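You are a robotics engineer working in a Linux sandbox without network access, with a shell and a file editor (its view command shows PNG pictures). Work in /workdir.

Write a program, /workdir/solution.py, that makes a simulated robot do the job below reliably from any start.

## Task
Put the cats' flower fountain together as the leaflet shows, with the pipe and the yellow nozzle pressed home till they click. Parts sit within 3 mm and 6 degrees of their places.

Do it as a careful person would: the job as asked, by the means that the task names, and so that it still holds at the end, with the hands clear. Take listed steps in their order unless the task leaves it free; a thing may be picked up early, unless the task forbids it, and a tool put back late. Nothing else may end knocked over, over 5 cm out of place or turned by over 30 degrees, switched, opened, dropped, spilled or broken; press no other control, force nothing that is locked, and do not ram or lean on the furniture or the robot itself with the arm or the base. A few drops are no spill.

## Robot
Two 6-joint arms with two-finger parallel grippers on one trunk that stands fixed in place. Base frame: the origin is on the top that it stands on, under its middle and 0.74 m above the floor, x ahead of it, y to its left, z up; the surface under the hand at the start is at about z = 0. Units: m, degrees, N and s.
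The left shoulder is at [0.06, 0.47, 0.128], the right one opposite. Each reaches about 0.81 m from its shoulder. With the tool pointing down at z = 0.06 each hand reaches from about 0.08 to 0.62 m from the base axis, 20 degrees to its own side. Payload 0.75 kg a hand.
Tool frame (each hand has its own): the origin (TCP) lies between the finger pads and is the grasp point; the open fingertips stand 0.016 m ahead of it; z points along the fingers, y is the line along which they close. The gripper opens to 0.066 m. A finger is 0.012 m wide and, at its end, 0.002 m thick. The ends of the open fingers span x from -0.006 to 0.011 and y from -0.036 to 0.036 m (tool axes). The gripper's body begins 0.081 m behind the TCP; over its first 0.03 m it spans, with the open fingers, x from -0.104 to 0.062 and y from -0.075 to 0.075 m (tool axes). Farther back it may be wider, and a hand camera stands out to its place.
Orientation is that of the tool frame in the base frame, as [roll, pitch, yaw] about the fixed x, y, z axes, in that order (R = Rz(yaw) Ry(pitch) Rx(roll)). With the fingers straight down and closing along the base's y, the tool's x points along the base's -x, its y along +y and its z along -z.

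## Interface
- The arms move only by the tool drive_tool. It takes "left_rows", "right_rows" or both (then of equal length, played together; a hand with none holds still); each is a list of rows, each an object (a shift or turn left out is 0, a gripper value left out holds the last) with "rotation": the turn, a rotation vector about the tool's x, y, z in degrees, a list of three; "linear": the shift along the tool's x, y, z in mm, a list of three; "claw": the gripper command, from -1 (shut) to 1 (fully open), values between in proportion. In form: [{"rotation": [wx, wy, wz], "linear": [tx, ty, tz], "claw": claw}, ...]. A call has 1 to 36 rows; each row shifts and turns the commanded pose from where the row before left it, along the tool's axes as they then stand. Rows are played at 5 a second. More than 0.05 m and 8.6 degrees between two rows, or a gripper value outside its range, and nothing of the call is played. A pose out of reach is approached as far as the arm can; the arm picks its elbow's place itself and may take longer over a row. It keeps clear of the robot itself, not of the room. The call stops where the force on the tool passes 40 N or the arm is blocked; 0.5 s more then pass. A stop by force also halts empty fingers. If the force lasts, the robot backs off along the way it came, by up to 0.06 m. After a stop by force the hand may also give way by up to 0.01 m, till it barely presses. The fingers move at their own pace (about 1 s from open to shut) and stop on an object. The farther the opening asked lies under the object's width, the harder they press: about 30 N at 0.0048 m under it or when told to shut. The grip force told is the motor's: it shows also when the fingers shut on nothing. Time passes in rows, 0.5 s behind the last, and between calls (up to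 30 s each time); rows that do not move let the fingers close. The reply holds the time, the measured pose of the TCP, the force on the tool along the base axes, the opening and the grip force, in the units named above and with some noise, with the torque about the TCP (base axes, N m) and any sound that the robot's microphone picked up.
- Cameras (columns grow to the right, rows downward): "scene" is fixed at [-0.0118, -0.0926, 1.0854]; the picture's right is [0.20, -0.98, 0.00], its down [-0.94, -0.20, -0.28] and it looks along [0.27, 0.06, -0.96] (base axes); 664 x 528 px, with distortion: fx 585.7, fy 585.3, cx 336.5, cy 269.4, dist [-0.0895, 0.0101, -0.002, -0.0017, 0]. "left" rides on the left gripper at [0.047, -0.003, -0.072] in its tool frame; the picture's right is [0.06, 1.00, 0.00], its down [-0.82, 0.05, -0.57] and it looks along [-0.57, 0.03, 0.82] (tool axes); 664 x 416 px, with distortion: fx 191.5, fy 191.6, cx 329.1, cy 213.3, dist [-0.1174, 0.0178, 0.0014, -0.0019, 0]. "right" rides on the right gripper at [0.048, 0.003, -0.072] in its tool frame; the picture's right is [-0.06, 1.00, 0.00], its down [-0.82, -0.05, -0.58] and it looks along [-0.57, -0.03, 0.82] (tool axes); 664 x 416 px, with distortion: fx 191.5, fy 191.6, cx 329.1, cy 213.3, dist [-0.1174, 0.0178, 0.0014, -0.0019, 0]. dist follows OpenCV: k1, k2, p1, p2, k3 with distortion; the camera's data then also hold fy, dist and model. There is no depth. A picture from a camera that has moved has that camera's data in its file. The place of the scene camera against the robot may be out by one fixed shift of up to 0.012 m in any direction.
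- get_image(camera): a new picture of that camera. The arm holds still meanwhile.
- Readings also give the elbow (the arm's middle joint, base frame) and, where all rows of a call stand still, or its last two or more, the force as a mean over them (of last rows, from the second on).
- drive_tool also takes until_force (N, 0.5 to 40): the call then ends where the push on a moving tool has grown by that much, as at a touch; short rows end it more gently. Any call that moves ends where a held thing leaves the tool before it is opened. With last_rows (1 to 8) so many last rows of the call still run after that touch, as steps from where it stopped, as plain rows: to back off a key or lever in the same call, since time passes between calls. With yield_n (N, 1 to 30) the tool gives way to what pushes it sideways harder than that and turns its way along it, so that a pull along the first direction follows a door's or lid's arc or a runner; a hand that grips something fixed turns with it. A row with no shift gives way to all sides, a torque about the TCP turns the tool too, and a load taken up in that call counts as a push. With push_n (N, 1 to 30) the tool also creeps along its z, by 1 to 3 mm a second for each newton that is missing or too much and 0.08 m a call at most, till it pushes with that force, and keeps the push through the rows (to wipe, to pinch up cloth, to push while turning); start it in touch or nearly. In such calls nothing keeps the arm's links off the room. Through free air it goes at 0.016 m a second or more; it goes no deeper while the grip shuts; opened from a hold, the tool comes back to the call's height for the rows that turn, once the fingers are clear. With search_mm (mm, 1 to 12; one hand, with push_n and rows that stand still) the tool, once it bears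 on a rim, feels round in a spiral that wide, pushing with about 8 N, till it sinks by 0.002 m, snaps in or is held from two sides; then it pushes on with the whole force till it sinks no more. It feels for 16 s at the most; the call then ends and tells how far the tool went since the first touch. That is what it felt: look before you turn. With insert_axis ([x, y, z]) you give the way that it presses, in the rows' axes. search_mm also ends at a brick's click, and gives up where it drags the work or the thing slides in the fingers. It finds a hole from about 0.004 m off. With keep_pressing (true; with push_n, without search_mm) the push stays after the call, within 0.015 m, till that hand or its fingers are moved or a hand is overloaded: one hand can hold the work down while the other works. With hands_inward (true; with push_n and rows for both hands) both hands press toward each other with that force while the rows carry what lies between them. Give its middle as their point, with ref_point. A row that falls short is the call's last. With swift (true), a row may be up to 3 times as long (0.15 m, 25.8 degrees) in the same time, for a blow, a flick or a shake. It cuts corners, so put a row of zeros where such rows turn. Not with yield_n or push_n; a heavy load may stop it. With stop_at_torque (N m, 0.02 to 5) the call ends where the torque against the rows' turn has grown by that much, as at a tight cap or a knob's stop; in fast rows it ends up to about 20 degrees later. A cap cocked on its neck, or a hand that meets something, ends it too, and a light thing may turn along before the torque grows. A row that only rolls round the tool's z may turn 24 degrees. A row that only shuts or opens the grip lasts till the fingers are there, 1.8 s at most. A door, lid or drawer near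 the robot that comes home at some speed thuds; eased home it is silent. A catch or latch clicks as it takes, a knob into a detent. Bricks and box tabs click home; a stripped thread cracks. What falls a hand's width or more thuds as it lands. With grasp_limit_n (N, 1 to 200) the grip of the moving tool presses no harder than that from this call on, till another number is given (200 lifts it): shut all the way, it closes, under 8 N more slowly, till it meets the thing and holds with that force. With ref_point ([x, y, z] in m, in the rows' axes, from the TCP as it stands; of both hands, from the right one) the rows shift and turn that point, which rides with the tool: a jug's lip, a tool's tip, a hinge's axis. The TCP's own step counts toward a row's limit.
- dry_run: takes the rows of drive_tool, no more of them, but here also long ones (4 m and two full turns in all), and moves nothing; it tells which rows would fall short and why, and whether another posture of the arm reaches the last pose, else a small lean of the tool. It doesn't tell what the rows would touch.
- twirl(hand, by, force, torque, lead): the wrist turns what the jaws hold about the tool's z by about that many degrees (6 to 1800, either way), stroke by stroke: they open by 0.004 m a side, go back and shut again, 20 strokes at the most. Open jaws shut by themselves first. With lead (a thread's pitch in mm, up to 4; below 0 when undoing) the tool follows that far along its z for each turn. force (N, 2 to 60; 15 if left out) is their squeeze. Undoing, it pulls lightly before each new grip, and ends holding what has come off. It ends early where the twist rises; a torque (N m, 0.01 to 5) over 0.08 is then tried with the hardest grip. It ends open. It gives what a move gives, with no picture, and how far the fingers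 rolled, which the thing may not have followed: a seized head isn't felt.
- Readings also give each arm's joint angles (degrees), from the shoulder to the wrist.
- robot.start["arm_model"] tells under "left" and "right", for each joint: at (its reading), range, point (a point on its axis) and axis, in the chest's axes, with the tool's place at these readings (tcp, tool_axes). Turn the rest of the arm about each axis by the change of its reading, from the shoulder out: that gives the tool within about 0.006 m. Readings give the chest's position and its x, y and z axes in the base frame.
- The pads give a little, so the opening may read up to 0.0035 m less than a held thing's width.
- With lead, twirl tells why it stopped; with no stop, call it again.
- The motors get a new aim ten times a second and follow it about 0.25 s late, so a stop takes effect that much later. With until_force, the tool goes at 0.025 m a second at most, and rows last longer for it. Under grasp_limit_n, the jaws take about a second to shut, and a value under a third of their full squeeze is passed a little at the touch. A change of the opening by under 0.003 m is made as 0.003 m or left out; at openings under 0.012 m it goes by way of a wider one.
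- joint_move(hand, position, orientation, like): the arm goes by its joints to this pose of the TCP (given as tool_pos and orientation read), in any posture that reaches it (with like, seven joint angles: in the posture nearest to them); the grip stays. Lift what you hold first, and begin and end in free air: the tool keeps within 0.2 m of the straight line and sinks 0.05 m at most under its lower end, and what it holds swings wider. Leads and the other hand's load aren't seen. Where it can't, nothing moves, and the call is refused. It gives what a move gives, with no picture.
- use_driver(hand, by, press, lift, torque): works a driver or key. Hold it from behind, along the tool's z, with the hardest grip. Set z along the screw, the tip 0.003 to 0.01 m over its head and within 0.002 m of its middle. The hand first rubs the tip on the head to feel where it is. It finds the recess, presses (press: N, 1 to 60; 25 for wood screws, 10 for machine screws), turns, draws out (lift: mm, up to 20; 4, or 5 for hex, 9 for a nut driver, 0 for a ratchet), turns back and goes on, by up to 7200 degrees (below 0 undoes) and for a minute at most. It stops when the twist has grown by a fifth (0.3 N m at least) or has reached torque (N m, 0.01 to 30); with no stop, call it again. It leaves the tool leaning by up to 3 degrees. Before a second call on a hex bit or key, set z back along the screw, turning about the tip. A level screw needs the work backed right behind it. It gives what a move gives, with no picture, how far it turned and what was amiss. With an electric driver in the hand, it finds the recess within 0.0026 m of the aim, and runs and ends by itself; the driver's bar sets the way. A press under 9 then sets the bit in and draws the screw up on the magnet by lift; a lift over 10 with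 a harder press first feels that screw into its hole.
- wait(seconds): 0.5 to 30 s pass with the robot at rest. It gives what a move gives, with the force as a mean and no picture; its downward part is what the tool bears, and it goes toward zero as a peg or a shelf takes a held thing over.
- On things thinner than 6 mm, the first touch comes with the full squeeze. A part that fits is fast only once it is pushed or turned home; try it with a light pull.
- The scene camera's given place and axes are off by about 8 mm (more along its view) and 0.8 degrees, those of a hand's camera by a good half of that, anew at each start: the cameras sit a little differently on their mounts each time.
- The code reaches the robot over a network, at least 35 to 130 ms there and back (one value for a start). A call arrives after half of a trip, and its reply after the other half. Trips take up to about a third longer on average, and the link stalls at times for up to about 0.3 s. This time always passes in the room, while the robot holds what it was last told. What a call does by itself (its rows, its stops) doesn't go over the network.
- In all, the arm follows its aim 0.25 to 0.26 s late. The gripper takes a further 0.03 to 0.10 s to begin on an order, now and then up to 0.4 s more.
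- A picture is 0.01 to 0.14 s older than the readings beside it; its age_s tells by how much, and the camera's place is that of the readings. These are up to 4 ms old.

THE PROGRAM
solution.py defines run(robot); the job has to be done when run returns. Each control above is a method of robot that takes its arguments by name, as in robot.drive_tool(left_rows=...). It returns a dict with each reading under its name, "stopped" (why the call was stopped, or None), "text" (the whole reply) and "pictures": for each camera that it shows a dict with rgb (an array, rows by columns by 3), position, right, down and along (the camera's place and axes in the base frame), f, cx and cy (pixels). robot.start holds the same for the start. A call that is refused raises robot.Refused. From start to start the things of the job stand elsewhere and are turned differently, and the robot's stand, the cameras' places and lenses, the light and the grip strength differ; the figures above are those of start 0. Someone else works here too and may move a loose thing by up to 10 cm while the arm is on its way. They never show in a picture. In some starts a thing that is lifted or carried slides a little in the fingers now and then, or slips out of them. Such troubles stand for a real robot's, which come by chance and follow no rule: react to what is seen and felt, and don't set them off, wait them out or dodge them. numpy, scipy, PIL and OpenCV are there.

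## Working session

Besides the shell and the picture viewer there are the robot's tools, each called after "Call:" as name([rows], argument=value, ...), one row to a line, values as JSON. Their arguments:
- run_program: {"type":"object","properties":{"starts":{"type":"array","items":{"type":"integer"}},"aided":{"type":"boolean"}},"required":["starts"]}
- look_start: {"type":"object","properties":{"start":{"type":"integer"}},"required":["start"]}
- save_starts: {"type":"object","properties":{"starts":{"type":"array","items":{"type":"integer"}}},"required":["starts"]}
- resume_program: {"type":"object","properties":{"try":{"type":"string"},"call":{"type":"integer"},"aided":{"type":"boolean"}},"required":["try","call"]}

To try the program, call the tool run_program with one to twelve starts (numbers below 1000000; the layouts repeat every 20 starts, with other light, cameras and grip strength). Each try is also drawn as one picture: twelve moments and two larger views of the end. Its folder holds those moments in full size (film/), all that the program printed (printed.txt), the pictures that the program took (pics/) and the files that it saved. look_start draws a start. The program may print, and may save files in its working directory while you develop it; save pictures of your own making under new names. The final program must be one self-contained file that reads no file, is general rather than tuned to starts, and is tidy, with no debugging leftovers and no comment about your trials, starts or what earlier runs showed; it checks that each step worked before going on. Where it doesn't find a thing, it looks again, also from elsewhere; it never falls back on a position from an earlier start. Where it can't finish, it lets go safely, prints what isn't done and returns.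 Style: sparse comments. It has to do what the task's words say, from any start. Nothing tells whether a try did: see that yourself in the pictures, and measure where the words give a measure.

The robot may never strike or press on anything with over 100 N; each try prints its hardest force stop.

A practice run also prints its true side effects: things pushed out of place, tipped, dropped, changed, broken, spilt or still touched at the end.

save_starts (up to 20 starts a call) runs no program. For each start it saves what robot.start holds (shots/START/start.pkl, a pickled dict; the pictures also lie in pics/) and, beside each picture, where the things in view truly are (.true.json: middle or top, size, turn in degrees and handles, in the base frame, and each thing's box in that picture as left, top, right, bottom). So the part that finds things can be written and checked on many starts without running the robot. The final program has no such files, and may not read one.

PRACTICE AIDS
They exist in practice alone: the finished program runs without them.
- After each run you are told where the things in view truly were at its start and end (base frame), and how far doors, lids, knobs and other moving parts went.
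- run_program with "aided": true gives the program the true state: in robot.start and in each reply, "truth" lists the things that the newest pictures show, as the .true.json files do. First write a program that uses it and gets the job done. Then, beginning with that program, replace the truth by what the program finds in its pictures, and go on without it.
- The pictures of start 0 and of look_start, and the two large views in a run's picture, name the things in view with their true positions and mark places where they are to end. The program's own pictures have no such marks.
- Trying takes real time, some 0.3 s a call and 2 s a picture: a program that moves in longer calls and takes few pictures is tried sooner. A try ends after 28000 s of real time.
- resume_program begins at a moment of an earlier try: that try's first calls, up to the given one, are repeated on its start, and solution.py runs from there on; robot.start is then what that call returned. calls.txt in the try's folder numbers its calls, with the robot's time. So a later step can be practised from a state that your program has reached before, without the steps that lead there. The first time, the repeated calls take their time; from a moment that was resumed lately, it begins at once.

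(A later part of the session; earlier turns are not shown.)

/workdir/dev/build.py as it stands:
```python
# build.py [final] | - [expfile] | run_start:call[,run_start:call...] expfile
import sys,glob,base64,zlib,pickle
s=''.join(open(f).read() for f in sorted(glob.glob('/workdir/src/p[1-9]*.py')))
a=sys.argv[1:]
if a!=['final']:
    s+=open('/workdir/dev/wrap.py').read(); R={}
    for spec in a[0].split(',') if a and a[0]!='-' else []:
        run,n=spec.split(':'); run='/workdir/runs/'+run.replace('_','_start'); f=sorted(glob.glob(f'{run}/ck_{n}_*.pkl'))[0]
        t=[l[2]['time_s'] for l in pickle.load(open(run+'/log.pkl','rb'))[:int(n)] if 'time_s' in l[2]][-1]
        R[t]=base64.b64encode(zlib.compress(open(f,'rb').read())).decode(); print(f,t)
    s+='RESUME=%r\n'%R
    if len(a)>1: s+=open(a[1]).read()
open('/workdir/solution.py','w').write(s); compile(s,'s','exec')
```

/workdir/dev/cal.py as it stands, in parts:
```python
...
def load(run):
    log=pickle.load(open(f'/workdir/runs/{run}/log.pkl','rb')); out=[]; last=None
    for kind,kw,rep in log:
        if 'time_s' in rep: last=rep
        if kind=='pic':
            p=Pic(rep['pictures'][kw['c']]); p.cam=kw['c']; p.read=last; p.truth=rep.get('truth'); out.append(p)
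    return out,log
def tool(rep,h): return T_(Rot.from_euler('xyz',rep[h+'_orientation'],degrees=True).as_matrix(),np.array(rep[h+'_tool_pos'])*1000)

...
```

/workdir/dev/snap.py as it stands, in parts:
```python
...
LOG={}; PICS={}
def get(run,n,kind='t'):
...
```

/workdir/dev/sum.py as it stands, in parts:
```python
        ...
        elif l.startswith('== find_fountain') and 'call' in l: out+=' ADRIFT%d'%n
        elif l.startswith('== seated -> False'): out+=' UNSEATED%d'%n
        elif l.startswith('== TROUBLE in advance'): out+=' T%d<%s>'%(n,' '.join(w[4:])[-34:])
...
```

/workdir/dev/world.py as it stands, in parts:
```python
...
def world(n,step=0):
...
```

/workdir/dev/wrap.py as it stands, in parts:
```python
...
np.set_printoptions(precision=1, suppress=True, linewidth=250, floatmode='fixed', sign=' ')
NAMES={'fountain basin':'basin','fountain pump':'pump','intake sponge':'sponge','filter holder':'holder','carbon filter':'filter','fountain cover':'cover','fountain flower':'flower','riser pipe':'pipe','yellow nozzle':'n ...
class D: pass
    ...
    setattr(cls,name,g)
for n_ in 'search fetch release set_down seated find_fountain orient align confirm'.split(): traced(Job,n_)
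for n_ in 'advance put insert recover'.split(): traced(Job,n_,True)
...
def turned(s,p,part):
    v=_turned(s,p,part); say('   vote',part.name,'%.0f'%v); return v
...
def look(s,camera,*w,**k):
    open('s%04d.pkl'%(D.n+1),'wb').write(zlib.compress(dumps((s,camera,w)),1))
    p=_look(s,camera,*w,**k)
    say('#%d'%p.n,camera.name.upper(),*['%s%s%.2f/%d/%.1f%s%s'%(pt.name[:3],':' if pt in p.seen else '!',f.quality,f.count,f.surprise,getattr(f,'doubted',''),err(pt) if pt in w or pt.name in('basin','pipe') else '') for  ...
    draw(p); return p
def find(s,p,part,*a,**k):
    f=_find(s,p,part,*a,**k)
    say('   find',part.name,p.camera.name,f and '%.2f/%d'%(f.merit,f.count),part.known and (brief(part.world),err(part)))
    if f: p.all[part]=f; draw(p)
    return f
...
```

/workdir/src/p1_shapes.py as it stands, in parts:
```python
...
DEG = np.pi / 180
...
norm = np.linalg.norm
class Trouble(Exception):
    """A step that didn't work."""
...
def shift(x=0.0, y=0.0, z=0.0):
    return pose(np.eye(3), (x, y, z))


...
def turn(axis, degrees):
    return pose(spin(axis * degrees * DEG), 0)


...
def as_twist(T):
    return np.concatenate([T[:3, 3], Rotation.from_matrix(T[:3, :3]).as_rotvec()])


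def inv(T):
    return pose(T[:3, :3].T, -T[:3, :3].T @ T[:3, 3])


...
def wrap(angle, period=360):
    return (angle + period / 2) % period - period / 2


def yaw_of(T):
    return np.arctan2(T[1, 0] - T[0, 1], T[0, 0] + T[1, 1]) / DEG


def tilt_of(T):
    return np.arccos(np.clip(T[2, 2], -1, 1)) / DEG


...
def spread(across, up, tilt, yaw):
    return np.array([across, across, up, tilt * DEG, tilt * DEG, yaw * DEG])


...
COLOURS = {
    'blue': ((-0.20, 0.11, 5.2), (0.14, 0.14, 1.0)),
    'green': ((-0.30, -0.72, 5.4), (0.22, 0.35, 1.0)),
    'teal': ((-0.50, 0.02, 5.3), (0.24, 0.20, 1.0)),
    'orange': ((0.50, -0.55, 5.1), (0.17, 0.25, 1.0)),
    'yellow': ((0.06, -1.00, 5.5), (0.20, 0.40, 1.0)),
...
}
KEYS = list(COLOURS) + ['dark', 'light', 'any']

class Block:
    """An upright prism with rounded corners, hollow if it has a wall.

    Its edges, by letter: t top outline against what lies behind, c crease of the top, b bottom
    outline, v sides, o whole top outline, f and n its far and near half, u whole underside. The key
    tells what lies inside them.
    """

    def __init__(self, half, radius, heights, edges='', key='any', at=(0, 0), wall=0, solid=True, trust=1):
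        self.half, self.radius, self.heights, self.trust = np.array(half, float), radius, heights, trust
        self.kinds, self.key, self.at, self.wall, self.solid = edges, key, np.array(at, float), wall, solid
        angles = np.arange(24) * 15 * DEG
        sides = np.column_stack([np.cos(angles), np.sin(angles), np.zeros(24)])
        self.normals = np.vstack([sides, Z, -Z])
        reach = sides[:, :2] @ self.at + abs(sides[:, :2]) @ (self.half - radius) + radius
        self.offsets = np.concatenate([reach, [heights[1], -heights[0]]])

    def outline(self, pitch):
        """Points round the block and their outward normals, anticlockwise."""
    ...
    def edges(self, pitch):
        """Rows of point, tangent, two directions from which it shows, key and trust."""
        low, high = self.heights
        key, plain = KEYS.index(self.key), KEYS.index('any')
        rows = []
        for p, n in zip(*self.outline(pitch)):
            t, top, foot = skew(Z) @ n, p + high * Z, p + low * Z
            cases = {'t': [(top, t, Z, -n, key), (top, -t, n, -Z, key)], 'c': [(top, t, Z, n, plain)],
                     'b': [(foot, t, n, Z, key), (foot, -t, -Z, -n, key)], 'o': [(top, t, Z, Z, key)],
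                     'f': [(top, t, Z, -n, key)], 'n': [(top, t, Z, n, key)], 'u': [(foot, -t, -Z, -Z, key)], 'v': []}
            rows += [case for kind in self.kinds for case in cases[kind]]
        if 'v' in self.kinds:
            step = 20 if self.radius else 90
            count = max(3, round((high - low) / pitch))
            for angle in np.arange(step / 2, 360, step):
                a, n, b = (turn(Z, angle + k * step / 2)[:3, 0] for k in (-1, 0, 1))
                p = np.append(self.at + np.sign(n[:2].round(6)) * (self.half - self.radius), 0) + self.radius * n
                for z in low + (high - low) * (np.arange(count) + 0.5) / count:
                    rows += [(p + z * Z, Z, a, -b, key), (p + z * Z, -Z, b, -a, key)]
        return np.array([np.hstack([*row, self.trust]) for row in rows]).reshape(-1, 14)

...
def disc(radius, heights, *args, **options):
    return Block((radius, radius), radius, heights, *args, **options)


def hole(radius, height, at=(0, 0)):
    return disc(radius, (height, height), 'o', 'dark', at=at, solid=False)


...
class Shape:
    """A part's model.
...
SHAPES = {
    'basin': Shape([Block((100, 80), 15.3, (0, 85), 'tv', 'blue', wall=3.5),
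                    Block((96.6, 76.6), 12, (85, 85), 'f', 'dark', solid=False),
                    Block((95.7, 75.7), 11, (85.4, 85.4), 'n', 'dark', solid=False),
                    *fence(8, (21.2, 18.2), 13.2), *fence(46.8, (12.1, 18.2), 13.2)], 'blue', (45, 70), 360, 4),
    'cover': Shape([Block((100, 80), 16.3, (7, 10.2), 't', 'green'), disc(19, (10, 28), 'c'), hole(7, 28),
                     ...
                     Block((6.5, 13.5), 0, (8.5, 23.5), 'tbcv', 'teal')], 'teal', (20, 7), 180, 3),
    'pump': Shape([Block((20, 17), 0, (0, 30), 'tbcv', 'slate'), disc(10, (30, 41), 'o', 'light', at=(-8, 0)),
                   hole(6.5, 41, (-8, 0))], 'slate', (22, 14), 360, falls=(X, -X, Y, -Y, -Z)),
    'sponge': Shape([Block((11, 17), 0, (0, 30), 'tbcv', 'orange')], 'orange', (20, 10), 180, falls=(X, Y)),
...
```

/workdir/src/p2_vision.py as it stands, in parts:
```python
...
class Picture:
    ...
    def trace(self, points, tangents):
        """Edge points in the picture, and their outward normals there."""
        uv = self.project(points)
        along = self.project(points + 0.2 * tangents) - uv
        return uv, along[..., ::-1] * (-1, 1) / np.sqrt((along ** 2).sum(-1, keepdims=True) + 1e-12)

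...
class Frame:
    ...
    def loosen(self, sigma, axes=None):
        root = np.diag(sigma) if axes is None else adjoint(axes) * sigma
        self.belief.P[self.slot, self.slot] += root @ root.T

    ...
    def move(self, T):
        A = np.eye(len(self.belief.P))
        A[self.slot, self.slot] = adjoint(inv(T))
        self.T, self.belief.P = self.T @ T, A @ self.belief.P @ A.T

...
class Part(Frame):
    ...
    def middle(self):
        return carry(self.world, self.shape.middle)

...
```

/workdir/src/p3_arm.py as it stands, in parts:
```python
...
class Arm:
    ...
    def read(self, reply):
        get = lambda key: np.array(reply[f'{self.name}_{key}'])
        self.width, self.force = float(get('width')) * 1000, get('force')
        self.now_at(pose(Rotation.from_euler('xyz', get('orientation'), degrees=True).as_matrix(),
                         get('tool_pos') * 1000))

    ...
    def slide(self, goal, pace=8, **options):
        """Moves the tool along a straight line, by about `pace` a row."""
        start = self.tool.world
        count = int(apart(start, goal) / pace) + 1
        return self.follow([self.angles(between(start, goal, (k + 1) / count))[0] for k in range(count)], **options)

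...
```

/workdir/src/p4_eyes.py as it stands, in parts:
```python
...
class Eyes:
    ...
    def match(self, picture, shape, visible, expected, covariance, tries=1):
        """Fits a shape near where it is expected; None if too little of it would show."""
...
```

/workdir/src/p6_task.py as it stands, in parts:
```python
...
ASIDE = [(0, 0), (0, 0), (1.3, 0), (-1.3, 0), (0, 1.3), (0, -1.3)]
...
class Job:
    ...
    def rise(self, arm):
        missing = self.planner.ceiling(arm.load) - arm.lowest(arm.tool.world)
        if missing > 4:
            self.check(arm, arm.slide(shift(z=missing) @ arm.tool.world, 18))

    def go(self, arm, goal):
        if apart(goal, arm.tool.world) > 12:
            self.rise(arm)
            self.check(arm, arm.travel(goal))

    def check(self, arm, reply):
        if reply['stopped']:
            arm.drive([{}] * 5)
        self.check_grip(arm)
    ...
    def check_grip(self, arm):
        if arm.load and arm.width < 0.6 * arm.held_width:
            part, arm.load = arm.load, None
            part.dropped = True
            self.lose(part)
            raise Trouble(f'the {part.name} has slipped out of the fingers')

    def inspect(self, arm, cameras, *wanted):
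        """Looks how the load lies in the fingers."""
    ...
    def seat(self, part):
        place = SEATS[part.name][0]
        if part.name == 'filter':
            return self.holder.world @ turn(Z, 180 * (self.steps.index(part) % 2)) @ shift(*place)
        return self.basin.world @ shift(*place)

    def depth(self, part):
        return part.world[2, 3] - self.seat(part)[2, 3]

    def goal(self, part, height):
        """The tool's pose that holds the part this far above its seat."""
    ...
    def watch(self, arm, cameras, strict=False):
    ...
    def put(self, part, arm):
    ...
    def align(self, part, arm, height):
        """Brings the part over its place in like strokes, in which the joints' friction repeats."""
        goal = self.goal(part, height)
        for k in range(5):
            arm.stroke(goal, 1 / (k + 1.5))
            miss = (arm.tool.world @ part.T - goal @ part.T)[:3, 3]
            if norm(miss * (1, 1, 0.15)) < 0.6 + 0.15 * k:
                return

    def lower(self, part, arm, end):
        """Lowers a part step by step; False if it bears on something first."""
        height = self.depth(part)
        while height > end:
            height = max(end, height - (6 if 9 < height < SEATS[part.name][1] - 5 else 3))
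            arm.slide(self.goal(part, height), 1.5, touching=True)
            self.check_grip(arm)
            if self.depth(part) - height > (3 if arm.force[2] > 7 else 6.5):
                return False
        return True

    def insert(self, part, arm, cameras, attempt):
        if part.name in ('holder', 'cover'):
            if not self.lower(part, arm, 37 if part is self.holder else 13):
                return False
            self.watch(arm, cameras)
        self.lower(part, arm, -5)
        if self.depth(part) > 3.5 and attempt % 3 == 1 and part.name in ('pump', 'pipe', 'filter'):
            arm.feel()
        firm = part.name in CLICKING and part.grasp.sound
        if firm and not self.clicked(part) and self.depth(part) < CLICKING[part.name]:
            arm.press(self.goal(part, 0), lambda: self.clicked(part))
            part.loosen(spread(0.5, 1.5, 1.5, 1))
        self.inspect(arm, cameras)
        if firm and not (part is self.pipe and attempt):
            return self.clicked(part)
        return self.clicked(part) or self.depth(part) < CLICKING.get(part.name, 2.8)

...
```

```bash
cd /workdir; cp -r src src_025; python3 - <<'P'
f='src/p1_shapes.py'; s=open(f).read()
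def rep(a,b):
    global s
    assert s.count(a)==1,a; s=s.replace(a,b)
rep("""        rows = []
        for p, n in zip(*self.outline(pitch)):
""","""        # A box's side that is seen at a grazing angle mirrors what lies beyond it.
        rows, graze = [], GRAZE * Z * ('c' in self.kinds and not self.radius)
        for p, n in zip(*self.outline(pitch)):
""")
rep("'b': [(foot, t, n, Z, key),","'b': [(foot, t, n - graze, Z, key),")
rep("rows += [(p + z * Z, Z, a, -b, key), (p + z * Z, -Z, b, -a, key)]","rows += [(p + z * Z, Z, a - graze, -b, key), (p + z * Z, -Z, b - graze, -a, key)]")
rep("KEYS = list(COLOURS)","GRAZE = float(__import__('os').environ.get('GRAZE', 0.2))\nKEYS = list(COLOURS)")
open(f,'w').write(s)
P
cd dev; cat > z8.py <<'P'
from snap import *
import re,os
# replay own-camera looks at held boxes
out=[]
for run in sorted(glob.glob('/workdir/runs/02[1-5]_*')):
    part=None; ns=[]
    for l in open(run+'/trace.txt'):
        if l.startswith('== put ') and 'call' in l: part,arm=l.split()[2:4]; k=0
        elif l.startswith(('== release','== advance')): part=None
        elif part in('pump','sponge','filter') and re.match(r'#\d+ '+arm.upper(),l):
            k+=1
            if k<=(5 if part=='pump' else 3) and (part=='pump' or int(run[-1])%3==0): ns.append(int(l.split()[0][1:]))
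    for n in ns:
        e,cam,w=get(run,n,'s'); part=cam.arm.load
        if not part: continue
        def tilterr():
            t=min((t for t in e.truth if NAMES.get(t['name'])==part.name),key=lambda t:norm(np.array(t['centre'])*1e3-part.middle),default=None)
            return abs(tilt_of(part.world)-t['tilt']) if t else np.nan
        T0=part.T; a=tilterr(); p=e.look(cam,*w); ch=as_twist(inv(T0)@part.T); f=p.seen.get(part)
        out.append((run[-12:],n,part.name,a,tilterr(),norm(ch[:3]),norm(ch[3:])/DEG,f.quality if f else 0,f.count if f else 0))
    LOG.clear()
pickle.dump(out,open('/tmp/z8_%s.pkl'%os.environ['GRAZE'],'wb'))
P
export OMP_NUM_THREADS=1; (GRAZE=0 python3 z8.py &  GRAZE=0.22 python3 z8.py; wait) 2>&1 | tail -5; cat > z8b.py <<'P'
import pickle,sys,numpy as np
for g in sys.argv[1:]:
    o=pickle.load(open('/tmp/z8_%s.pkl'%g,'rb')); print('GRAZE',g)
    for name in ('pump','sponge','filter'):
        a=np.array([r[3:] for r in o if r[2]==name and r[3]<3])
        print(' ',name,len(a),'tilterr %.2f'%np.nanmean(a[:,1]),'>3:',(a[:,1]>3).sum(),'move %.2f turn %.2f'%(a[:,2].mean(),a[:,3].mean()),'q %.2f'%a[a[:,4]>0,4].mean(),'unseen',(a[:,4]==0).sum(),'count %.0f'%a[:,5].mean())
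    for r in o:
        if r[4]>3 or r[3]>3 or r[6]>3: print('    ',*r[:3],np.round(r[3:],1).tolist())
P
python3 z8b.py 0 0.22
```

```text
GRAZE 0
  pump 209 tilterr 0.77 >3: 3 move 0.58 turn 0.58 q 0.77 unseen 4 count 99
  sponge 60 tilterr 0.78 >3: 0 move 0.52 turn 0.45 q 0.93 unseen 0 count 35
  filter 124 tilterr 0.44 >3: 1 move 0.38 turn 0.29 q 0.88 unseen 0 count 94
     021_start129 342 filter [3.7, 3.8, 0.2, 0.1, 0.8, 95.0]
     021_start129 344 filter [3.9, 3.8, 0.2, 0.3, 0.8, 95.0]
     021_start130 42 pump [2.6, 1.5, 5.1, 3.8, 0.8, 106.0]
     021_start136 267 filter [0.3, 3.2, 1.2, 2.9, 0.7, 99.0]
     021_start140 60 pump [0.5, 2.6, 1.1, 3.2, 0.8, 81.1]
     022_start145 42 pump [3.7, 0.9, 2.4, 4.5, 0.8, 96.3]
     023_start152 47 pump [4.6, 4.4, 0.1, 0.1, 0.8, 106.0]
     023_start152 49 pump [5.4, 5.4, 0.0, 0.1, 0.8, 106.0]
     023_start152 57 pump [5.7, 5.7, 0.1, 0.1, 0.8, 92.0]
     023_start152 59 pump [5.7, 5.7, 0.1, 0.1, 0.8, 106.0]
     023_start155 75 pump [0.4, 16.8, 8.7, 17.2, 0.7, 107.0]
     023_start155 77 pump [15.7, 15.3, 0.3, 0.3, 0.5, 108.0]
     023_start155 86 pump [16.8, 16.8, 0.1, 0.1, 0.5, 90.0]
     023_start155 88 pump [15.4, 15.1, 0.6, 1.1, 0.5, 108.0]
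     025_start172 47 pump [0.7, 7.1, 5.7, 7.9, 0.8, 106.0]
     025_start172 49 pump [7.4, 7.1, 0.2, 0.6, 0.7, 107.0]
     025_start172 58 pump [8.4, 8.3, 0.2, 0.5, 0.7, 92.0]
     025_start172 60 pump [8.6, 7.7, 0.6, 1.1, 0.7, 108.0]
     025_start176 95 pump [0.5, 19.3, 10.2, 19.5, 0.7, 100.0]
     025_start176 97 pump [18.5, 18.4, 0.1, 0.0, 0.0, 0.0]
     025_start176 104 pump [18.9, 17.8, 1.0, 1.0, 0.5, 103.2]
     025_start176 106 pump [17.1, 16.2, 1.0, 1.6, 0.5, 105.7]
     025_start176 242 sponge [2.5, 0.6, 5.5, 3.3, 1.0, 37.0]
GRAZE 0.22
  pump 209 tilterr 0.56 >3: 0 move 0.47 turn 0.38 q 0.78 unseen 6 count 92
  sponge 60 tilterr 0.82 >3: 0 move 0.50 turn 0.42 q 0.92 unseen 0 count 35
  filter 124 tilterr 0.46 >3: 1 move 0.41 turn 0.30 q 0.89 unseen 0 count 93
     021_start129 342 filter [3.7, 3.8, 0.2, 0.1, 0.8, 95.0]
     021_start129 344 filter [3.9, 3.8, 0.2, 0.3, 0.8, 95.0]
     021_start130 42 pump [2.6, 1.5, 5.1, 3.8, 0.8, 106.0]
     021_start136 267 filter [0.3, 3.2, 1.2, 2.9, 0.7, 99.0]
     021_start140 60 pump [0.5, 2.6, 1.1, 3.2, 0.8, 81.1]
     022_start145 42 pump [3.7, 0.9, 2.4, 4.5, 0.8, 96.3]
     023_start152 45 pump [2.6, 1.4, 2.0, 3.5, 0.8, 69.0]
     023_start152 47 pump [4.6, 1.1, 3.5, 6.7, 0.9, 69.0]
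     023_start152 49 pump [5.4, 1.0, 3.5, 6.6, 1.0, 69.0]
     023_start152 57 pump [5.7, 5.7, 0.0, 0.1, 0.8, 68.0]
     023_start152 59 pump [5.7, 0.8, 3.6, 6.8, 0.9, 70.0]
     023_start155 77 pump [15.7, 15.5, 0.0, 0.0, 0.0, 0.0]
     023_start155 86 pump [16.8, 16.9, 0.0, 0.0, 0.0, 0.0]
     023_start155 88 pump [15.4, 15.4, 0.0, 0.0, 0.0, 0.0]
     025_start172 49 pump [7.4, 0.2, 5.9, 8.4, 0.8, 68.0]
     025_start172 58 pump [8.4, 0.9, 5.6, 9.4, 0.8, 68.0]
     025_start172 60 pump [8.6, 0.1, 5.9, 8.8, 0.8, 68.0]
     025_start176 97 pump [18.5, 18.4, 0.1, 0.0, 0.0, 0.0]
     025_start176 104 pump [18.9, 18.8, 0.1, 0.0, 0.0, 0.0]
     025_start176 106 pump [17.1, 17.0, 0.0, 0.0, 0.0, 0.0]
```

```bash
cd /workdir; python3 - <<'P'
f='src/p1_shapes.py'; s=open(f).read()
def rep(a,b):
    global s
    assert s.count(a)==1,a; s=s.replace(a,b)
rep("""        # A box's side that is seen at a grazing angle mirrors what lies beyond it.
        rows, graze = [], GRAZE * Z * ('c' in self.kinds and not self.radius)
""","""        rows, graze = [], self.gloss * Z
""")
rep("GRAZE = float(__import__('os').environ.get('GRAZE', 0.2))\n","")
rep("""    tells what lies inside them.
""","""    tells what lies inside them. Seen at a slope under `gloss`, a side only mirrors its surroundings.
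""")
rep("solid=True, trust=1):","solid=True, trust=1, gloss=0):")
rep("self.kinds, self.key, self.at, self.wall, self.solid = edges, key, np.array(at, float), wall, solid","self.kinds, self.key, self.at, self.wall, self.solid, self.gloss = edges, key, np.array(at, float), wall, solid, gloss")
rep("""    'pump': Shape([Block((20, 17), 0, (0, 30), 'tbcv', 'slate'), disc(10, (30, 41), 'o', 'light', at=(-8, 0)),
                   hole(6.5, 41, (-8, 0))], 'slate', (22, 14), 360, falls=(X, -X, Y, -Y, -Z)),""",
"""    'pump': Shape([Block((20, 17), 0, (0, 30), 'tbcv', 'slate', gloss=0.22), disc(10, (30, 41), 'o', 'light', at=(-8, 0)),
                   hole(6.5, 41, (-8, 0))], 'slate', (22, 14), 360, falls=(X, -X, Y, -Y, -Z)),""")
open(f,'w').write(s)
P
cd dev; cat > z9.py <<'P'
from snap import *
import re,os,sys
# pump: finding it in the scene picture, votes on the tray, and votes after release in the basin
g=float(sys.argv[1])
SHAPES['pump']=Shape([Block((20, 17), 0, (0, 30), 'tbcv', 'slate', gloss=g), disc(10, (30, 41), 'o', 'light', at=(-8, 0)),hole(6.5, 41, (-8, 0))], 'slate', (22, 14), 360, falls=(X, -X, Y, -Y, -Z))
F=[];V0=[];V1=[];V2=[]
for run in sorted(glob.glob('/workdir/runs/02[1-5]_*')):
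    L=open(run+'/trace.txt').read().split('\n'); n=0; st=None; found=False
    for l in L:
        m=re.match(r'#(\d+) (SCENE|LEFT|RIGHT)',l)
        if m: n=int(m.group(1))
        if l.startswith('   find pump scene') and not found:
            found=True; e,cam,w=get(run,n,'s'); p=e.look(cam,*w); part=e.parts[1]; f=e.find(p,part)
            t=[t for t in e.truth if t['name']=='fountain pump'][0]
            F.append((f.merit if f else 0,norm(part.middle[:2]-np.array(t['centre'][:2])*1e3),abs(wrap(yaw_of(part.world)-t['yaw']))))
        if l.startswith('== orient pump') and 'call' in l: st='o'
        elif l.startswith('== put pump'): st='p'
        elif l.startswith('== release') and st=='p': st='r'; k=0
        elif l.startswith(('== advance','== seated')): st=None
        elif m and st in('o','r'):
            e,cam,w=get(run,n,'s'); p=e.look(cam,*w); part=e.parts[1]; v=e.turned(p,part)
            t=[t for t in e.truth if t['name']=='fountain pump']
            if t and abs(wrap(yaw_of(part.world)-t[0]['yaw']))>90: v=-v
            if st=='o': V0.append(v)
            else: (V1,V2)[k>0].append(v); k+=1
    LOG.clear()
F=np.array(F); print(g,'find merit min %.2f mean %.2f'%(F[:,0].min(),F[:,0].mean()),'far',(F[:,1]>35).sum(),'flipped',(F[:,2]>20).sum(),len(F))
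for V in (V0,V1,V2): print(g,np.sort(V)[::-1].round().astype(int)[[0,1,2,3,4,5,8,12,20,30,-1]])
P
export OMP_NUM_THREADS=1; (python3 z9.py 0 > /tmp/o0 &  python3 z9.py 0.22 >/tmp/o1; wait) 2>&1 | tail -5; cat /tmp/o0 /tmp/o1
```

```text
0.0 find merit min 0.29 mean 0.76 far 0 flipped 1 52
0.0 [  0   0   0   0   0   0   0   0  -9 -28 -67]
0.0 [-18 -19 -20 -20 -22 -22 -23 -25 -29 -34 -44]
0.0 [-23 -25 -28 -28 -29 -29 -32 -34 -35 -37 -43]
0.22 find merit min 0.38 mean 0.76 far 0 flipped 1 52
0.22 [  0   0   0   0   0   0   0   0  -9 -26 -38]
0.22 [-18 -19 -20 -20 -22 -22 -23 -24 -28 -34 -43]
0.22 [-22 -25 -28 -28 -28 -29 -32 -34 -35 -37 -45]
```

```bash
cd /workdir; python3 - <<'P'
f='src/p6_task.py'; s=open(f).read()
def rep(a,b):
    global s
    assert s.count(a)==1,a; s=s.replace(a,b)
rep("""        self.rise(arm)
        return pictures + [self.eyes.look(arm.camera, part)]
""","""        self.rise(arm)
        pictures.append(self.eyes.look(arm.camera, part))
        if part is self.pump and tilt_of(part.world) < 10 and self.eyes.turned(pictures[-1], part) > 10:
            part.move(turn(Z, 180))
        return pictures
""")
rep("""            arm.slide(self.goal(part, height), 1.5, touching=True)
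            self.check_grip(arm)
""","""            goal = self.goal(part, height)
            arm.slide(shift(*part.lead) @ goal, 1.5, touching=True)
            self.check_grip(arm)
            if part is self.cover:
                part.lead = (part.lead + 0.35 * (goal @ part.T - part.world)[:2, 3]).clip(-2.5, 2.5)
""")
rep("""    def insert(self, part, arm, cameras, attempt):
""","""    def insert(self, part, arm, cameras, attempt):
        part.lead = np.zeros(2)
""")
open(f,'w').write(s)
P
cd dev; cat > z10.py <<'P'
from snap import *
import re
for run in sorted(glob.glob('/workdir/runs/02[3-5]_*')):
    st=None; out=[]
    for l in open(run+'/trace.txt'):
        m=re.match(r'#(\d+) (SCENE|LEFT|RIGHT)',l)
        if l.startswith('== set_down pump') or l.startswith('== put pump') and '172' in run: st='p'
        elif l.startswith('== release') and st=='p': st='r'; k=0
        elif l.startswith(('== advance','== seated')): st=None
        elif m and st=='r':
            k+=1
            if k<2: continue
            e,cam,w=get(run,int(m.group(1)),'s'); p=e.look(cam,*w); part=e.parts[1]; v=e.turned(p,part)
            t=[t for t in e.truth if t['name']=='fountain pump']
            if tilt_of(part.world)<10: out.append('%s%.0f'%('F' if t and abs(wrap(yaw_of(part.world)-t[0]['yaw']))>90 else '',v))
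    LOG.clear(); print(run[-3:],*out,end=' | ')
P
export OMP_NUM_THREADS=1; python3 z10.py; ls ../runs/025_start1{75,80,82}/ck_*put*; cat x_press.py | head -20
```

```text
152 | 153 | 154 F-2 -28 | 155 | 156 | 157 | 158 -36 | 159 | 160 | 161 F34 | 162 | 163 | 164 -37 | 165 | 166 | 167 | 168 -34 | 169 -31 -37 | 170 | 171 -38 | 172 -36 F31 F41 | 173 -39 | 174 -36 | 175 -38 | 176 -42 -33 | 177 -33 | 178 -39 | 179 | 180 -34 | 181 | 182 -43 | 183 | ../runs/025_start175/ck_126_put.pkl
../runs/025_start175/ck_163_put.pkl
../runs/025_start175/ck_217_put.pkl
../runs/025_start175/ck_272_put.pkl
../runs/025_start175/ck_308_put.pkl
../runs/025_start175/ck_343_put.pkl
../runs/025_start175/ck_527_put.pkl
../runs/025_start175/ck_585_put.pkl
../runs/025_start175/ck_623_put.pkl
../runs/025_start175/ck_64_put.pkl
../runs/025_start180/ck_131_put.pkl
../runs/025_start180/ck_169_put.pkl
../runs/025_start180/ck_241_put.pkl
../runs/025_start180/ck_297_put.pkl
../runs/025_start180/ck_329_put.pkl
../runs/025_start180/ck_365_put.pkl
../runs/025_start180/ck_489_put.pkl
../runs/025_start180/ck_538_put.pkl
../runs/025_start180/ck_90_put.pkl
../runs/025_start182/ck_128_put.pkl
../runs/025_start182/ck_166_put.pkl
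../runs/025_start182/ck_217_put.pkl
../runs/025_start182/ck_276_put.pkl
../runs/025_start182/ck_311_put.pkl
../runs/025_start182/ck_347_put.pkl
../runs/025_start182/ck_425_put.pkl
../runs/025_start182/ck_473_put.pkl
../runs/025_start182/ck_66_put.pkl
def resumed(job,part,arm,cameras,attempt):
    job.insert(part,arm,cameras,attempt)
    job.release(arm,job.basin)
```

```bash
cd /workdir; cat > dev/x_cover.py <<'P'
def resumed(job,part,arm):
    _insert=Job.insert; res=[]
    def insert(s,part,arm,cameras,attempt):
        for k in range(10):
            s.cover=part if k%2==0 else None
            ok=_insert(s,part,arm,cameras,0)
            off=(inv(s.seat(part))@part.world)[:3,3]
            res.append('%s%s%s%s'%('ON' if k%2==0 else 'off','+' if ok else '-',off,part.lead))
            arm.slide(shift(z=max(2, 59 - s.depth(part))) @ arm.tool.world, 3, touching=True)
            arm.load.loosen(spread(0.5, 0.7, 1.5, 1))
            s.watch(arm, cameras); s.align(part,arm,56.5)
        print('\n'.join(res)); raise Trouble('done')
    Job.insert=insert
    try: job.put(part,arm)
    except Trouble as e: print(e)
P
python3 dev/build.py 025_175:343,025_180:365,025_182:347 dev/x_cover.py
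```

```text
/workdir/runs/025_start175/ck_343_put.pkl 555.2
/workdir/runs/025_start180/ck_365_put.pkl 607.8
/workdir/runs/025_start182/ck_347_put.pkl 581.0
```

Call:
resume_program(try="025_start175", call=343, aided=true)

```text
start 175: the program ran to its end; ended at 963 s after 244 calls; force stops 0; side effects: bloom cover is still touched; picture: runs/026_start175/film.png
truly, at the start (base frame, m): fountain basin middle [0.37, -0.1, 0.043], turned 3.0 degrees; fountain pump middle [0.262, 0.274, 0.026], turned -90.0 degrees; intake sponge middle [0.262, 0.207, 0.02], turned -90.0 degrees; filter holder middle [0.394, -0.381, 0.019], turned -91.0 degrees; carbon filter middle [0.263, -0.31, 0.017], turned -1.0 degrees; carbon filter middle [0.26, -0.446, 0.017], turned -1.0 degrees; fountain cover middle [0.395, 0.21, 0.019], turned -90.0 degrees; fountain flower middle [0.267, 0.08, 0.014], turned -90.0 degrees; riser pipe middle [0.262, 0.147, 0.054], turned -90.0 degrees; yellow nozzle middle [0.367, 0.07, 0.014], turned -90.0 degrees; flower fountain tray middle [0.347, 0.182, 0.013], turned -90.0 degrees; flower fountain leaflet middle [0.619, -0.168, 0.133], turned -91.0 degrees; flower fountain tray middle [0.349, -0.38, 0.008], turned -91.0 degrees; green shorts middle [0.365, 0.462, 0.036], its own corners (two of the hem, then the upper outer ends) [[0.404, 0.51, 0.005], [0.294, 0.49, 0.005], [0.277, 0.513, 0.03], [0.407, 0.553, 0.009]], the middle of its top edge [0.279, 0.47, 0.049], 19% lying open; clothes basket middle [0.355, 0.46, 0.043], turned -90.0 degrees
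truly, at the end (base frame, m): fountain basin middle [0.37, -0.1, 0.043], turned 3.0 degrees; filter holder middle [0.37, -0.102, 0.068], turned 3.0 degrees; carbon filter middle [0.427, -0.098, 0.07], turned 3.0 degrees; carbon filter middle [0.314, -0.104, 0.07], turned 3.0 degrees; fountain cover middle [0.37, -0.102, 0.15], turned -177.0 degrees; fountain flower middle [0.267, 0.079, 0.014], turned -90.0 degrees; flower fountain leaflet middle [0.619, -0.168, 0.133], turned -91.0 degrees; flower fountain tray middle [0.349, -0.38, 0.008], turned -91.0 degrees; flower fountain tray middle [0.347, 0.181, 0.013], turned -90.0 degrees
ON+[-0.1 -0.1  0.5][-0.9  0.6]
off+[ 0.1 -0.4  0.1][ 0.0  0.0]
ON-[ 0.2 -0.6 28.0][ 0.2  1.1]
off-[ 0.2 -1.2  4.7][ 0.0  0.0]
ON+[ 1.3 -0.7  0.1][-0.5  0.8]
off-[-0.2 -0.7  3.8][ 0.0  0.0]
ON+[-0.0 -0.4  0.8][-0.1  0.4]
off-[ 0.2 -2.8  3.7][ 0.0  0.0]
ON-[ 0.8 -3.0  5.8][-0.9  2.5]
off+[ 1.0 -0.6  0.0][ 0.0  0.0]
done
calls 587 t 962.6 cpu 18
```

Call:
resume_program(try="025_start180", call=365, aided=true)

```text
start 180: the program ran to its end; ended at 1029 s after 254 calls; force stops 0; side effects: bloom cover is still touched; picture: runs/027_start180/film.png
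truly, at the start (base frame, m): fountain basin middle [0.378, -0.045, 0.043], turned 136.0 degrees; fountain pump middle [0.248, 0.338, 0.026], turned -88.0 degrees; intake sponge middle [0.25, 0.271, 0.02], turned -88.0 degrees; filter holder middle [0.392, -0.378, 0.019], turned -96.0 degrees; carbon filter middle [0.268, -0.295, 0.017], turned -6.0 degrees; carbon filter middle [0.253, -0.43, 0.017], turned -6.0 degrees; fountain cover middle [0.383, 0.279, 0.019], turned -88.0 degrees; fountain flower middle [0.26, 0.144, 0.014], turned -88.0 degrees; riser pipe middle [0.252, 0.211, 0.054], turned -88.0 degrees; yellow nozzle middle [0.36, 0.138, 0.014], turned -88.0 degrees; flower fountain tray middle [0.336, 0.249, 0.013], turned -88.0 degrees; flower fountain leaflet middle [0.623, -0.028, 0.133], turned -90.0 degrees; flower fountain tray middle [0.348, -0.373, 0.008], turned -96.0 degrees; green shorts middle [0.364, 0.562, 0.036], its own corners (two of the hem, then the upper outer ends) [[0.404, 0.61, 0.005], [0.294, 0.591, 0.005], [0.277, 0.613, 0.03], [0.407, 0.653, 0.009]], the middle of its top edge [0.279, 0.57, 0.049], 19% lying open; clothes basket middle [0.355, 0.56, 0.043], turned -90.0 degrees
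truly, at the end (base frame, m): fountain basin middle [0.378, -0.045, 0.043], turned 136.0 degrees; filter holder middle [0.379, -0.045, 0.068], turned -44.0 degrees; carbon filter middle [0.42, -0.083, 0.07], turned -44.0 degrees; carbon filter middle [0.339, -0.006, 0.07], turned -44.0 degrees; fountain cover middle [0.378, -0.044, 0.15], turned -44.0 degrees; fountain flower middle [0.26, 0.144, 0.014], turned -88.0 degrees; yellow nozzle middle [0.36, 0.138, 0.014], turned -88.0 degrees; flower fountain leaflet middle [0.623, -0.028, 0.133], turned -90.0 degrees; flower fountain tray middle [0.336, 0.249, 0.013], turned -88.0 degrees; flower fountain tray middle [0.348, -0.373, 0.008], turned -96.0 degrees
ON-[-1.5  0.5 13.5][ 0.2 -0.9]
off+[-0.5  0.5  0.0][ 0.0  0.0]
ON-[-1.3  0.5  3.0][ 0.8  0.3]
off+[-0.8  1.1  0.1][ 0.0  0.0]
ON+[-0.8  0.1  0.2][ 0.4  0.9]
off+[-0.8  1.1 -0.1][ 0.0  0.0]
ON-[-1.7  0.5  3.4][-0.1  1.1]
off+[-0.9  0.9 -0.0][ 0.0  0.0]
ON+[-0.8  0.9  0.2][ 0.4  1.9]
off+[-0.2  1.0  0.1][ 0.0  0.0]
done
calls 619 t 1029.1 cpu 14
```

```bash
cd /workdir; python3 - <<'P'
f='src/p6_task.py'; s=open(f).read()
def rep(a,b):
    global s
    assert s.count(a)==1,a; s=s.replace(a,b)
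rep("""            goal = self.goal(part, height)
            arm.slide(shift(*part.lead) @ goal, 1.5, touching=True)
            self.check_grip(arm)
            if part is self.cover:
                part.lead = (part.lead + 0.35 * (goal @ part.T - part.world)[:2, 3]).clip(-2.5, 2.5)
""","""            arm.slide(self.goal(part, height), 1.5, touching=True)
            self.check_grip(arm)
""")
rep("""    def insert(self, part, arm, cameras, attempt):
        part.lead = np.zeros(2)
""","""    def nudge(self, part, arm, cameras):
        \"\"\"Slides a plate that bears on the basin's rim away from its high side.\"\"\"
        for step in (1.5, 2.5):
            if 2.5 < self.depth(part) < 8.5:
                way = 60 * part.world[:2, 2] + (self.seat(part) - part.world)[:2, 3]
                arm.slide(shift(*step * way / norm(way)) @ self.goal(part, -3), 1.5, touching=True)
                self.inspect(arm, cameras)

    def insert(self, part, arm, cameras, attempt):
""")
rep("""        self.inspect(arm, cameras)
        if firm and not""","""        self.inspect(arm, cameras)
        if part is self.cover:
            self.nudge(part, arm, cameras)
        if firm and not""")
open(f,'w').write(s)
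P
cat > dev/x_cover.py <<'P'
def resumed(job,part,arm):
    _insert=Job.insert; _nudge=Job.nudge; res=[]
    def nudge(s,part,arm,cameras):
        res.append('%s'%(inv(s.seat(part))@part.world)[:3,3]); _nudge(s,part,arm,cameras)
    def insert(s,part,arm,cameras,attempt):
        for k in range(10):
            part.aside=ASIDE[k%6]; s.align(part,arm,56.5)
            ok=_insert(s,part,arm,cameras,0)
            off=(inv(s.seat(part))@part.world)[:3,3]
            res.append('%s%s\n'%('+' if ok else '-',off))
            arm.slide(shift(z=max(2, 59 - s.depth(part))) @ arm.tool.world, 3, touching=True)
            arm.load.loosen(spread(0.5, 0.7, 1.5, 1))
            s.watch(arm, cameras)
        print(''.join(res)); raise Trouble('done')
    Job.insert=insert; Job.nudge=nudge
    try: job.put(part,arm)
    except Trouble as e: print(e)
P
python3 dev/build.py 025_175:343,025_180:365,025_182:347 dev/x_cover.py
```

```text
/workdir/runs/025_start175/ck_343_put.pkl 555.2
/workdir/runs/025_start180/ck_365_put.pkl 607.8
/workdir/runs/025_start182/ck_347_put.pkl 581.0
```

Call:
resume_program(try="025_start175", call=343, aided=true)

```text
start 175: the program ran to its end; ended at 975 s after 265 calls; force stops 0; side effects: bloom cover is still touched; picture: runs/028_start175/film.png
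truly, at the start (base frame, m): fountain basin middle [0.37, -0.1, 0.043], turned 3.0 degrees; fountain pump middle [0.262, 0.274, 0.026], turned -90.0 degrees; intake sponge middle [0.262, 0.207, 0.02], turned -90.0 degrees; filter holder middle [0.394, -0.381, 0.019], turned -91.0 degrees; carbon filter middle [0.263, -0.31, 0.017], turned -1.0 degrees; carbon filter middle [0.26, -0.446, 0.017], turned -1.0 degrees; fountain cover middle [0.395, 0.21, 0.019], turned -90.0 degrees; fountain flower middle [0.267, 0.08, 0.014], turned -90.0 degrees; riser pipe middle [0.262, 0.147, 0.054], turned -90.0 degrees; yellow nozzle middle [0.367, 0.07, 0.014], turned -90.0 degrees; flower fountain tray middle [0.347, 0.182, 0.013], turned -90.0 degrees; flower fountain leaflet middle [0.619, -0.168, 0.133], turned -91.0 degrees; flower fountain tray middle [0.349, -0.38, 0.008], turned -91.0 degrees; green shorts middle [0.365, 0.462, 0.036], its own corners (two of the hem, then the upper outer ends) [[0.404, 0.51, 0.005], [0.294, 0.49, 0.005], [0.277, 0.513, 0.03], [0.407, 0.553, 0.009]], the middle of its top edge [0.279, 0.47, 0.049], 19% lying open; clothes basket middle [0.355, 0.46, 0.043], turned -90.0 degrees
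truly, at the end (base frame, m): fountain basin middle [0.37, -0.101, 0.043], turned 3.0 degrees; filter holder middle [0.369, -0.102, 0.068], turned 3.0 degrees; carbon filter middle [0.426, -0.098, 0.07], turned 3.0 degrees; carbon filter middle [0.313, -0.104, 0.07], turned 3.0 degrees; fountain cover middle [0.366, -0.103, 0.151], turned -178.0 degrees; fountain flower middle [0.267, 0.079, 0.014], turned -90.0 degrees; flower fountain leaflet middle [0.619, -0.168, 0.133], turned -91.0 degrees; flower fountain tray middle [0.349, -0.38, 0.008], turned -91.0 degrees; flower fountain tray middle [0.347, 0.181, 0.013], turned -90.0 degrees
[ 1.0 -2.9  3.8]+[-0.1 -0.1  1.8]
[ 0.4 -1.0 -0.0]+[ 0.4 -1.0 -0.0]
[ 1.1 -3.4  4.5]+[ 0.8  0.6  1.7]
[-1.8 -0.8  6.7]+[ 1.4  0.2  0.1]
[ 0.5 -0.5  0.1]+[ 0.5 -0.5  0.1]
[ 1.1 -4.3  4.3]-[ 1.0 -3.5  3.1]
[ 1.1 -0.6  0.0]+[ 1.1 -0.6  0.0]
[ 0.6 -0.9  0.3]+[ 0.6 -0.9  0.3]
[ 1.1 -0.9  0.1]+[ 1.1 -0.9  0.1]
[-1.4 -1.3 12.3]-[-1.4 -1.3 12.3]

done
calls 608 t 975.1 cpu 21
```

Call:
resume_program(try="025_start180", call=365, aided=true)

```text
start 180: the program ran to its end; ended at 1057 s after 278 calls; force stops 0; side effects: bloom cover is still touched; picture: runs/029_start180/film.png
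truly, at the start (base frame, m): fountain basin middle [0.378, -0.045, 0.043], turned 136.0 degrees; fountain pump middle [0.248, 0.338, 0.026], turned -88.0 degrees; intake sponge middle [0.25, 0.271, 0.02], turned -88.0 degrees; filter holder middle [0.392, -0.378, 0.019], turned -96.0 degrees; carbon filter middle [0.268, -0.295, 0.017], turned -6.0 degrees; carbon filter middle [0.253, -0.43, 0.017], turned -6.0 degrees; fountain cover middle [0.383, 0.279, 0.019], turned -88.0 degrees; fountain flower middle [0.26, 0.144, 0.014], turned -88.0 degrees; riser pipe middle [0.252, 0.211, 0.054], turned -88.0 degrees; yellow nozzle middle [0.36, 0.138, 0.014], turned -88.0 degrees; flower fountain tray middle [0.336, 0.249, 0.013], turned -88.0 degrees; flower fountain leaflet middle [0.623, -0.028, 0.133], turned -90.0 degrees; flower fountain tray middle [0.348, -0.373, 0.008], turned -96.0 degrees; green shorts middle [0.364, 0.562, 0.036], its own corners (two of the hem, then the upper outer ends) [[0.404, 0.61, 0.005], [0.294, 0.591, 0.005], [0.277, 0.613, 0.03], [0.407, 0.653, 0.009]], the middle of its top edge [0.279, 0.57, 0.049], 19% lying open; clothes basket middle [0.355, 0.56, 0.043], turned -90.0 degrees
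truly, at the end (base frame, m): fountain basin middle [0.378, -0.045, 0.043], turned 136.0 degrees; filter holder middle [0.378, -0.045, 0.068], turned -44.0 degrees; carbon filter middle [0.419, -0.084, 0.07], turned -44.0 degrees; carbon filter middle [0.338, -0.006, 0.07], turned -44.0 degrees; fountain cover middle [0.378, -0.048, 0.147], turned -44.0 degrees; fountain flower middle [0.26, 0.144, 0.014], turned -88.0 degrees; yellow nozzle middle [0.36, 0.138, 0.014], turned -88.0 degrees; flower fountain leaflet middle [0.623, -0.028, 0.133], turned -90.0 degrees; flower fountain tray middle [0.336, 0.249, 0.013], turned -88.0 degrees; flower fountain tray middle [0.348, -0.373, 0.008], turned -96.0 degrees
[-0.9  0.7  0.1]+[-0.9  0.7  0.1]
[-0.8  0.6 -0.1]+[-0.8  0.6 -0.1]
[-3.1  0.4  3.4]+[ 0.6  0.1  1.6]
[-0.9  1.4 -0.1]+[-0.9  1.4 -0.1]
[-1.1  0.5  5.3]+[ 0.7 -0.0  0.1]
[-0.8  1.2 -0.0]+[-0.8  1.2 -0.0]
[-0.5  1.2  0.1]+[-0.5  1.2  0.1]
[-0.7  0.6  0.1]+[-0.7  0.6  0.1]
[-1.5  0.3  3.5]+[-0.6  0.4  2.8]
[-0.7  1.2  0.2]+[-0.7  1.2  0.2]

done
calls 643 t 1057.0 cpu 16
```

```bash
cd /workdir; sed -i 's/shift(\*step \* way \/ norm(way)) @ self.goal(part, -3)/shift(*step * way \/ norm(way)) @ self.goal(part, -5)/' src/p6_task.py; sed -i "s/'search fetch release set_down seated find_fountain orient align confirm'/'search fetch release set_down seated find_fountain orient align confirm'/" dev/wrap.py; diff -r src_025 src; python3 dev/build.py -
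```

```text
diff -r src_025/p1_shapes.py src/p1_shapes.py
128c128
<     tells what lies inside them.
---
>     tells what lies inside them. Seen at a slope under `gloss`, a side only mirrors its surroundings.
131c131
<     def __init__(self, half, radius, heights, edges='', key='any', at=(0, 0), wall=0, solid=True, trust=1):
---
>     def __init__(self, half, radius, heights, edges='', key='any', at=(0, 0), wall=0, solid=True, trust=1, gloss=0):
133c133
<         self.kinds, self.key, self.at, self.wall, self.solid = edges, key, np.array(at, float), wall, solid
---
>         self.kinds, self.key, self.at, self.wall, self.solid, self.gloss = edges, key, np.array(at, float), wall, solid, gloss
161c161
<         rows = []
---
>         rows, graze = [], self.gloss * Z
165c165
<                      'b': [(foot, t, n, Z, key), (foot, -t, -Z, -n, key)], 'o': [(top, t, Z, Z, key)],
---
>                      'b': [(foot, t, n - graze, Z, key), (foot, -t, -Z, -n, key)], 'o': [(top, t, Z, Z, key)],
175c175
<                     rows += [(p + z * Z, Z, a, -b, key), (p + z * Z, -Z, b, -a, key)]
---
>                     rows += [(p + z * Z, Z, a - graze, -b, key), (p + z * Z, -Z, b - graze, -a, key)]
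260c260
<     'pump': Shape([Block((20, 17), 0, (0, 30), 'tbcv', 'slate'), disc(10, (30, 41), 'o', 'light', at=(-8, 0)),
---
>     'pump': Shape([Block((20, 17), 0, (0, 30), 'tbcv', 'slate', gloss=0.22), disc(10, (30, 41), 'o', 'light', at=(-8, 0)),
diff -r src_025/p6_task.py src/p6_task.py
344a345,352
>     def nudge(self, part, arm, cameras):
>         """Slides a plate that bears on the basin's rim away from its high side."""
>         for step in (1.5, 2.5):
>             if 2.5 < self.depth(part) < 8.5:
>                 way = 60 * part.world[:2, 2] + (self.seat(part) - part.world)[:2, 3]
>                 arm.slide(shift(*step * way / norm(way)) @ self.goal(part, -5), 1.5, touching=True)
>                 self.inspect(arm, cameras)
> 
357a366,367
>         if part is self.cover:
>             self.nudge(part, arm, cameras)
382c392,395
<         return pictures + [self.eyes.look(arm.camera, part)]
---
>         pictures.append(self.eyes.look(arm.camera, part))
>         if part is self.pump and tilt_of(part.world) < 10 and self.eyes.turned(pictures[-1], part) > 10:
>             part.move(turn(Z, 180))
>         return pictures
```

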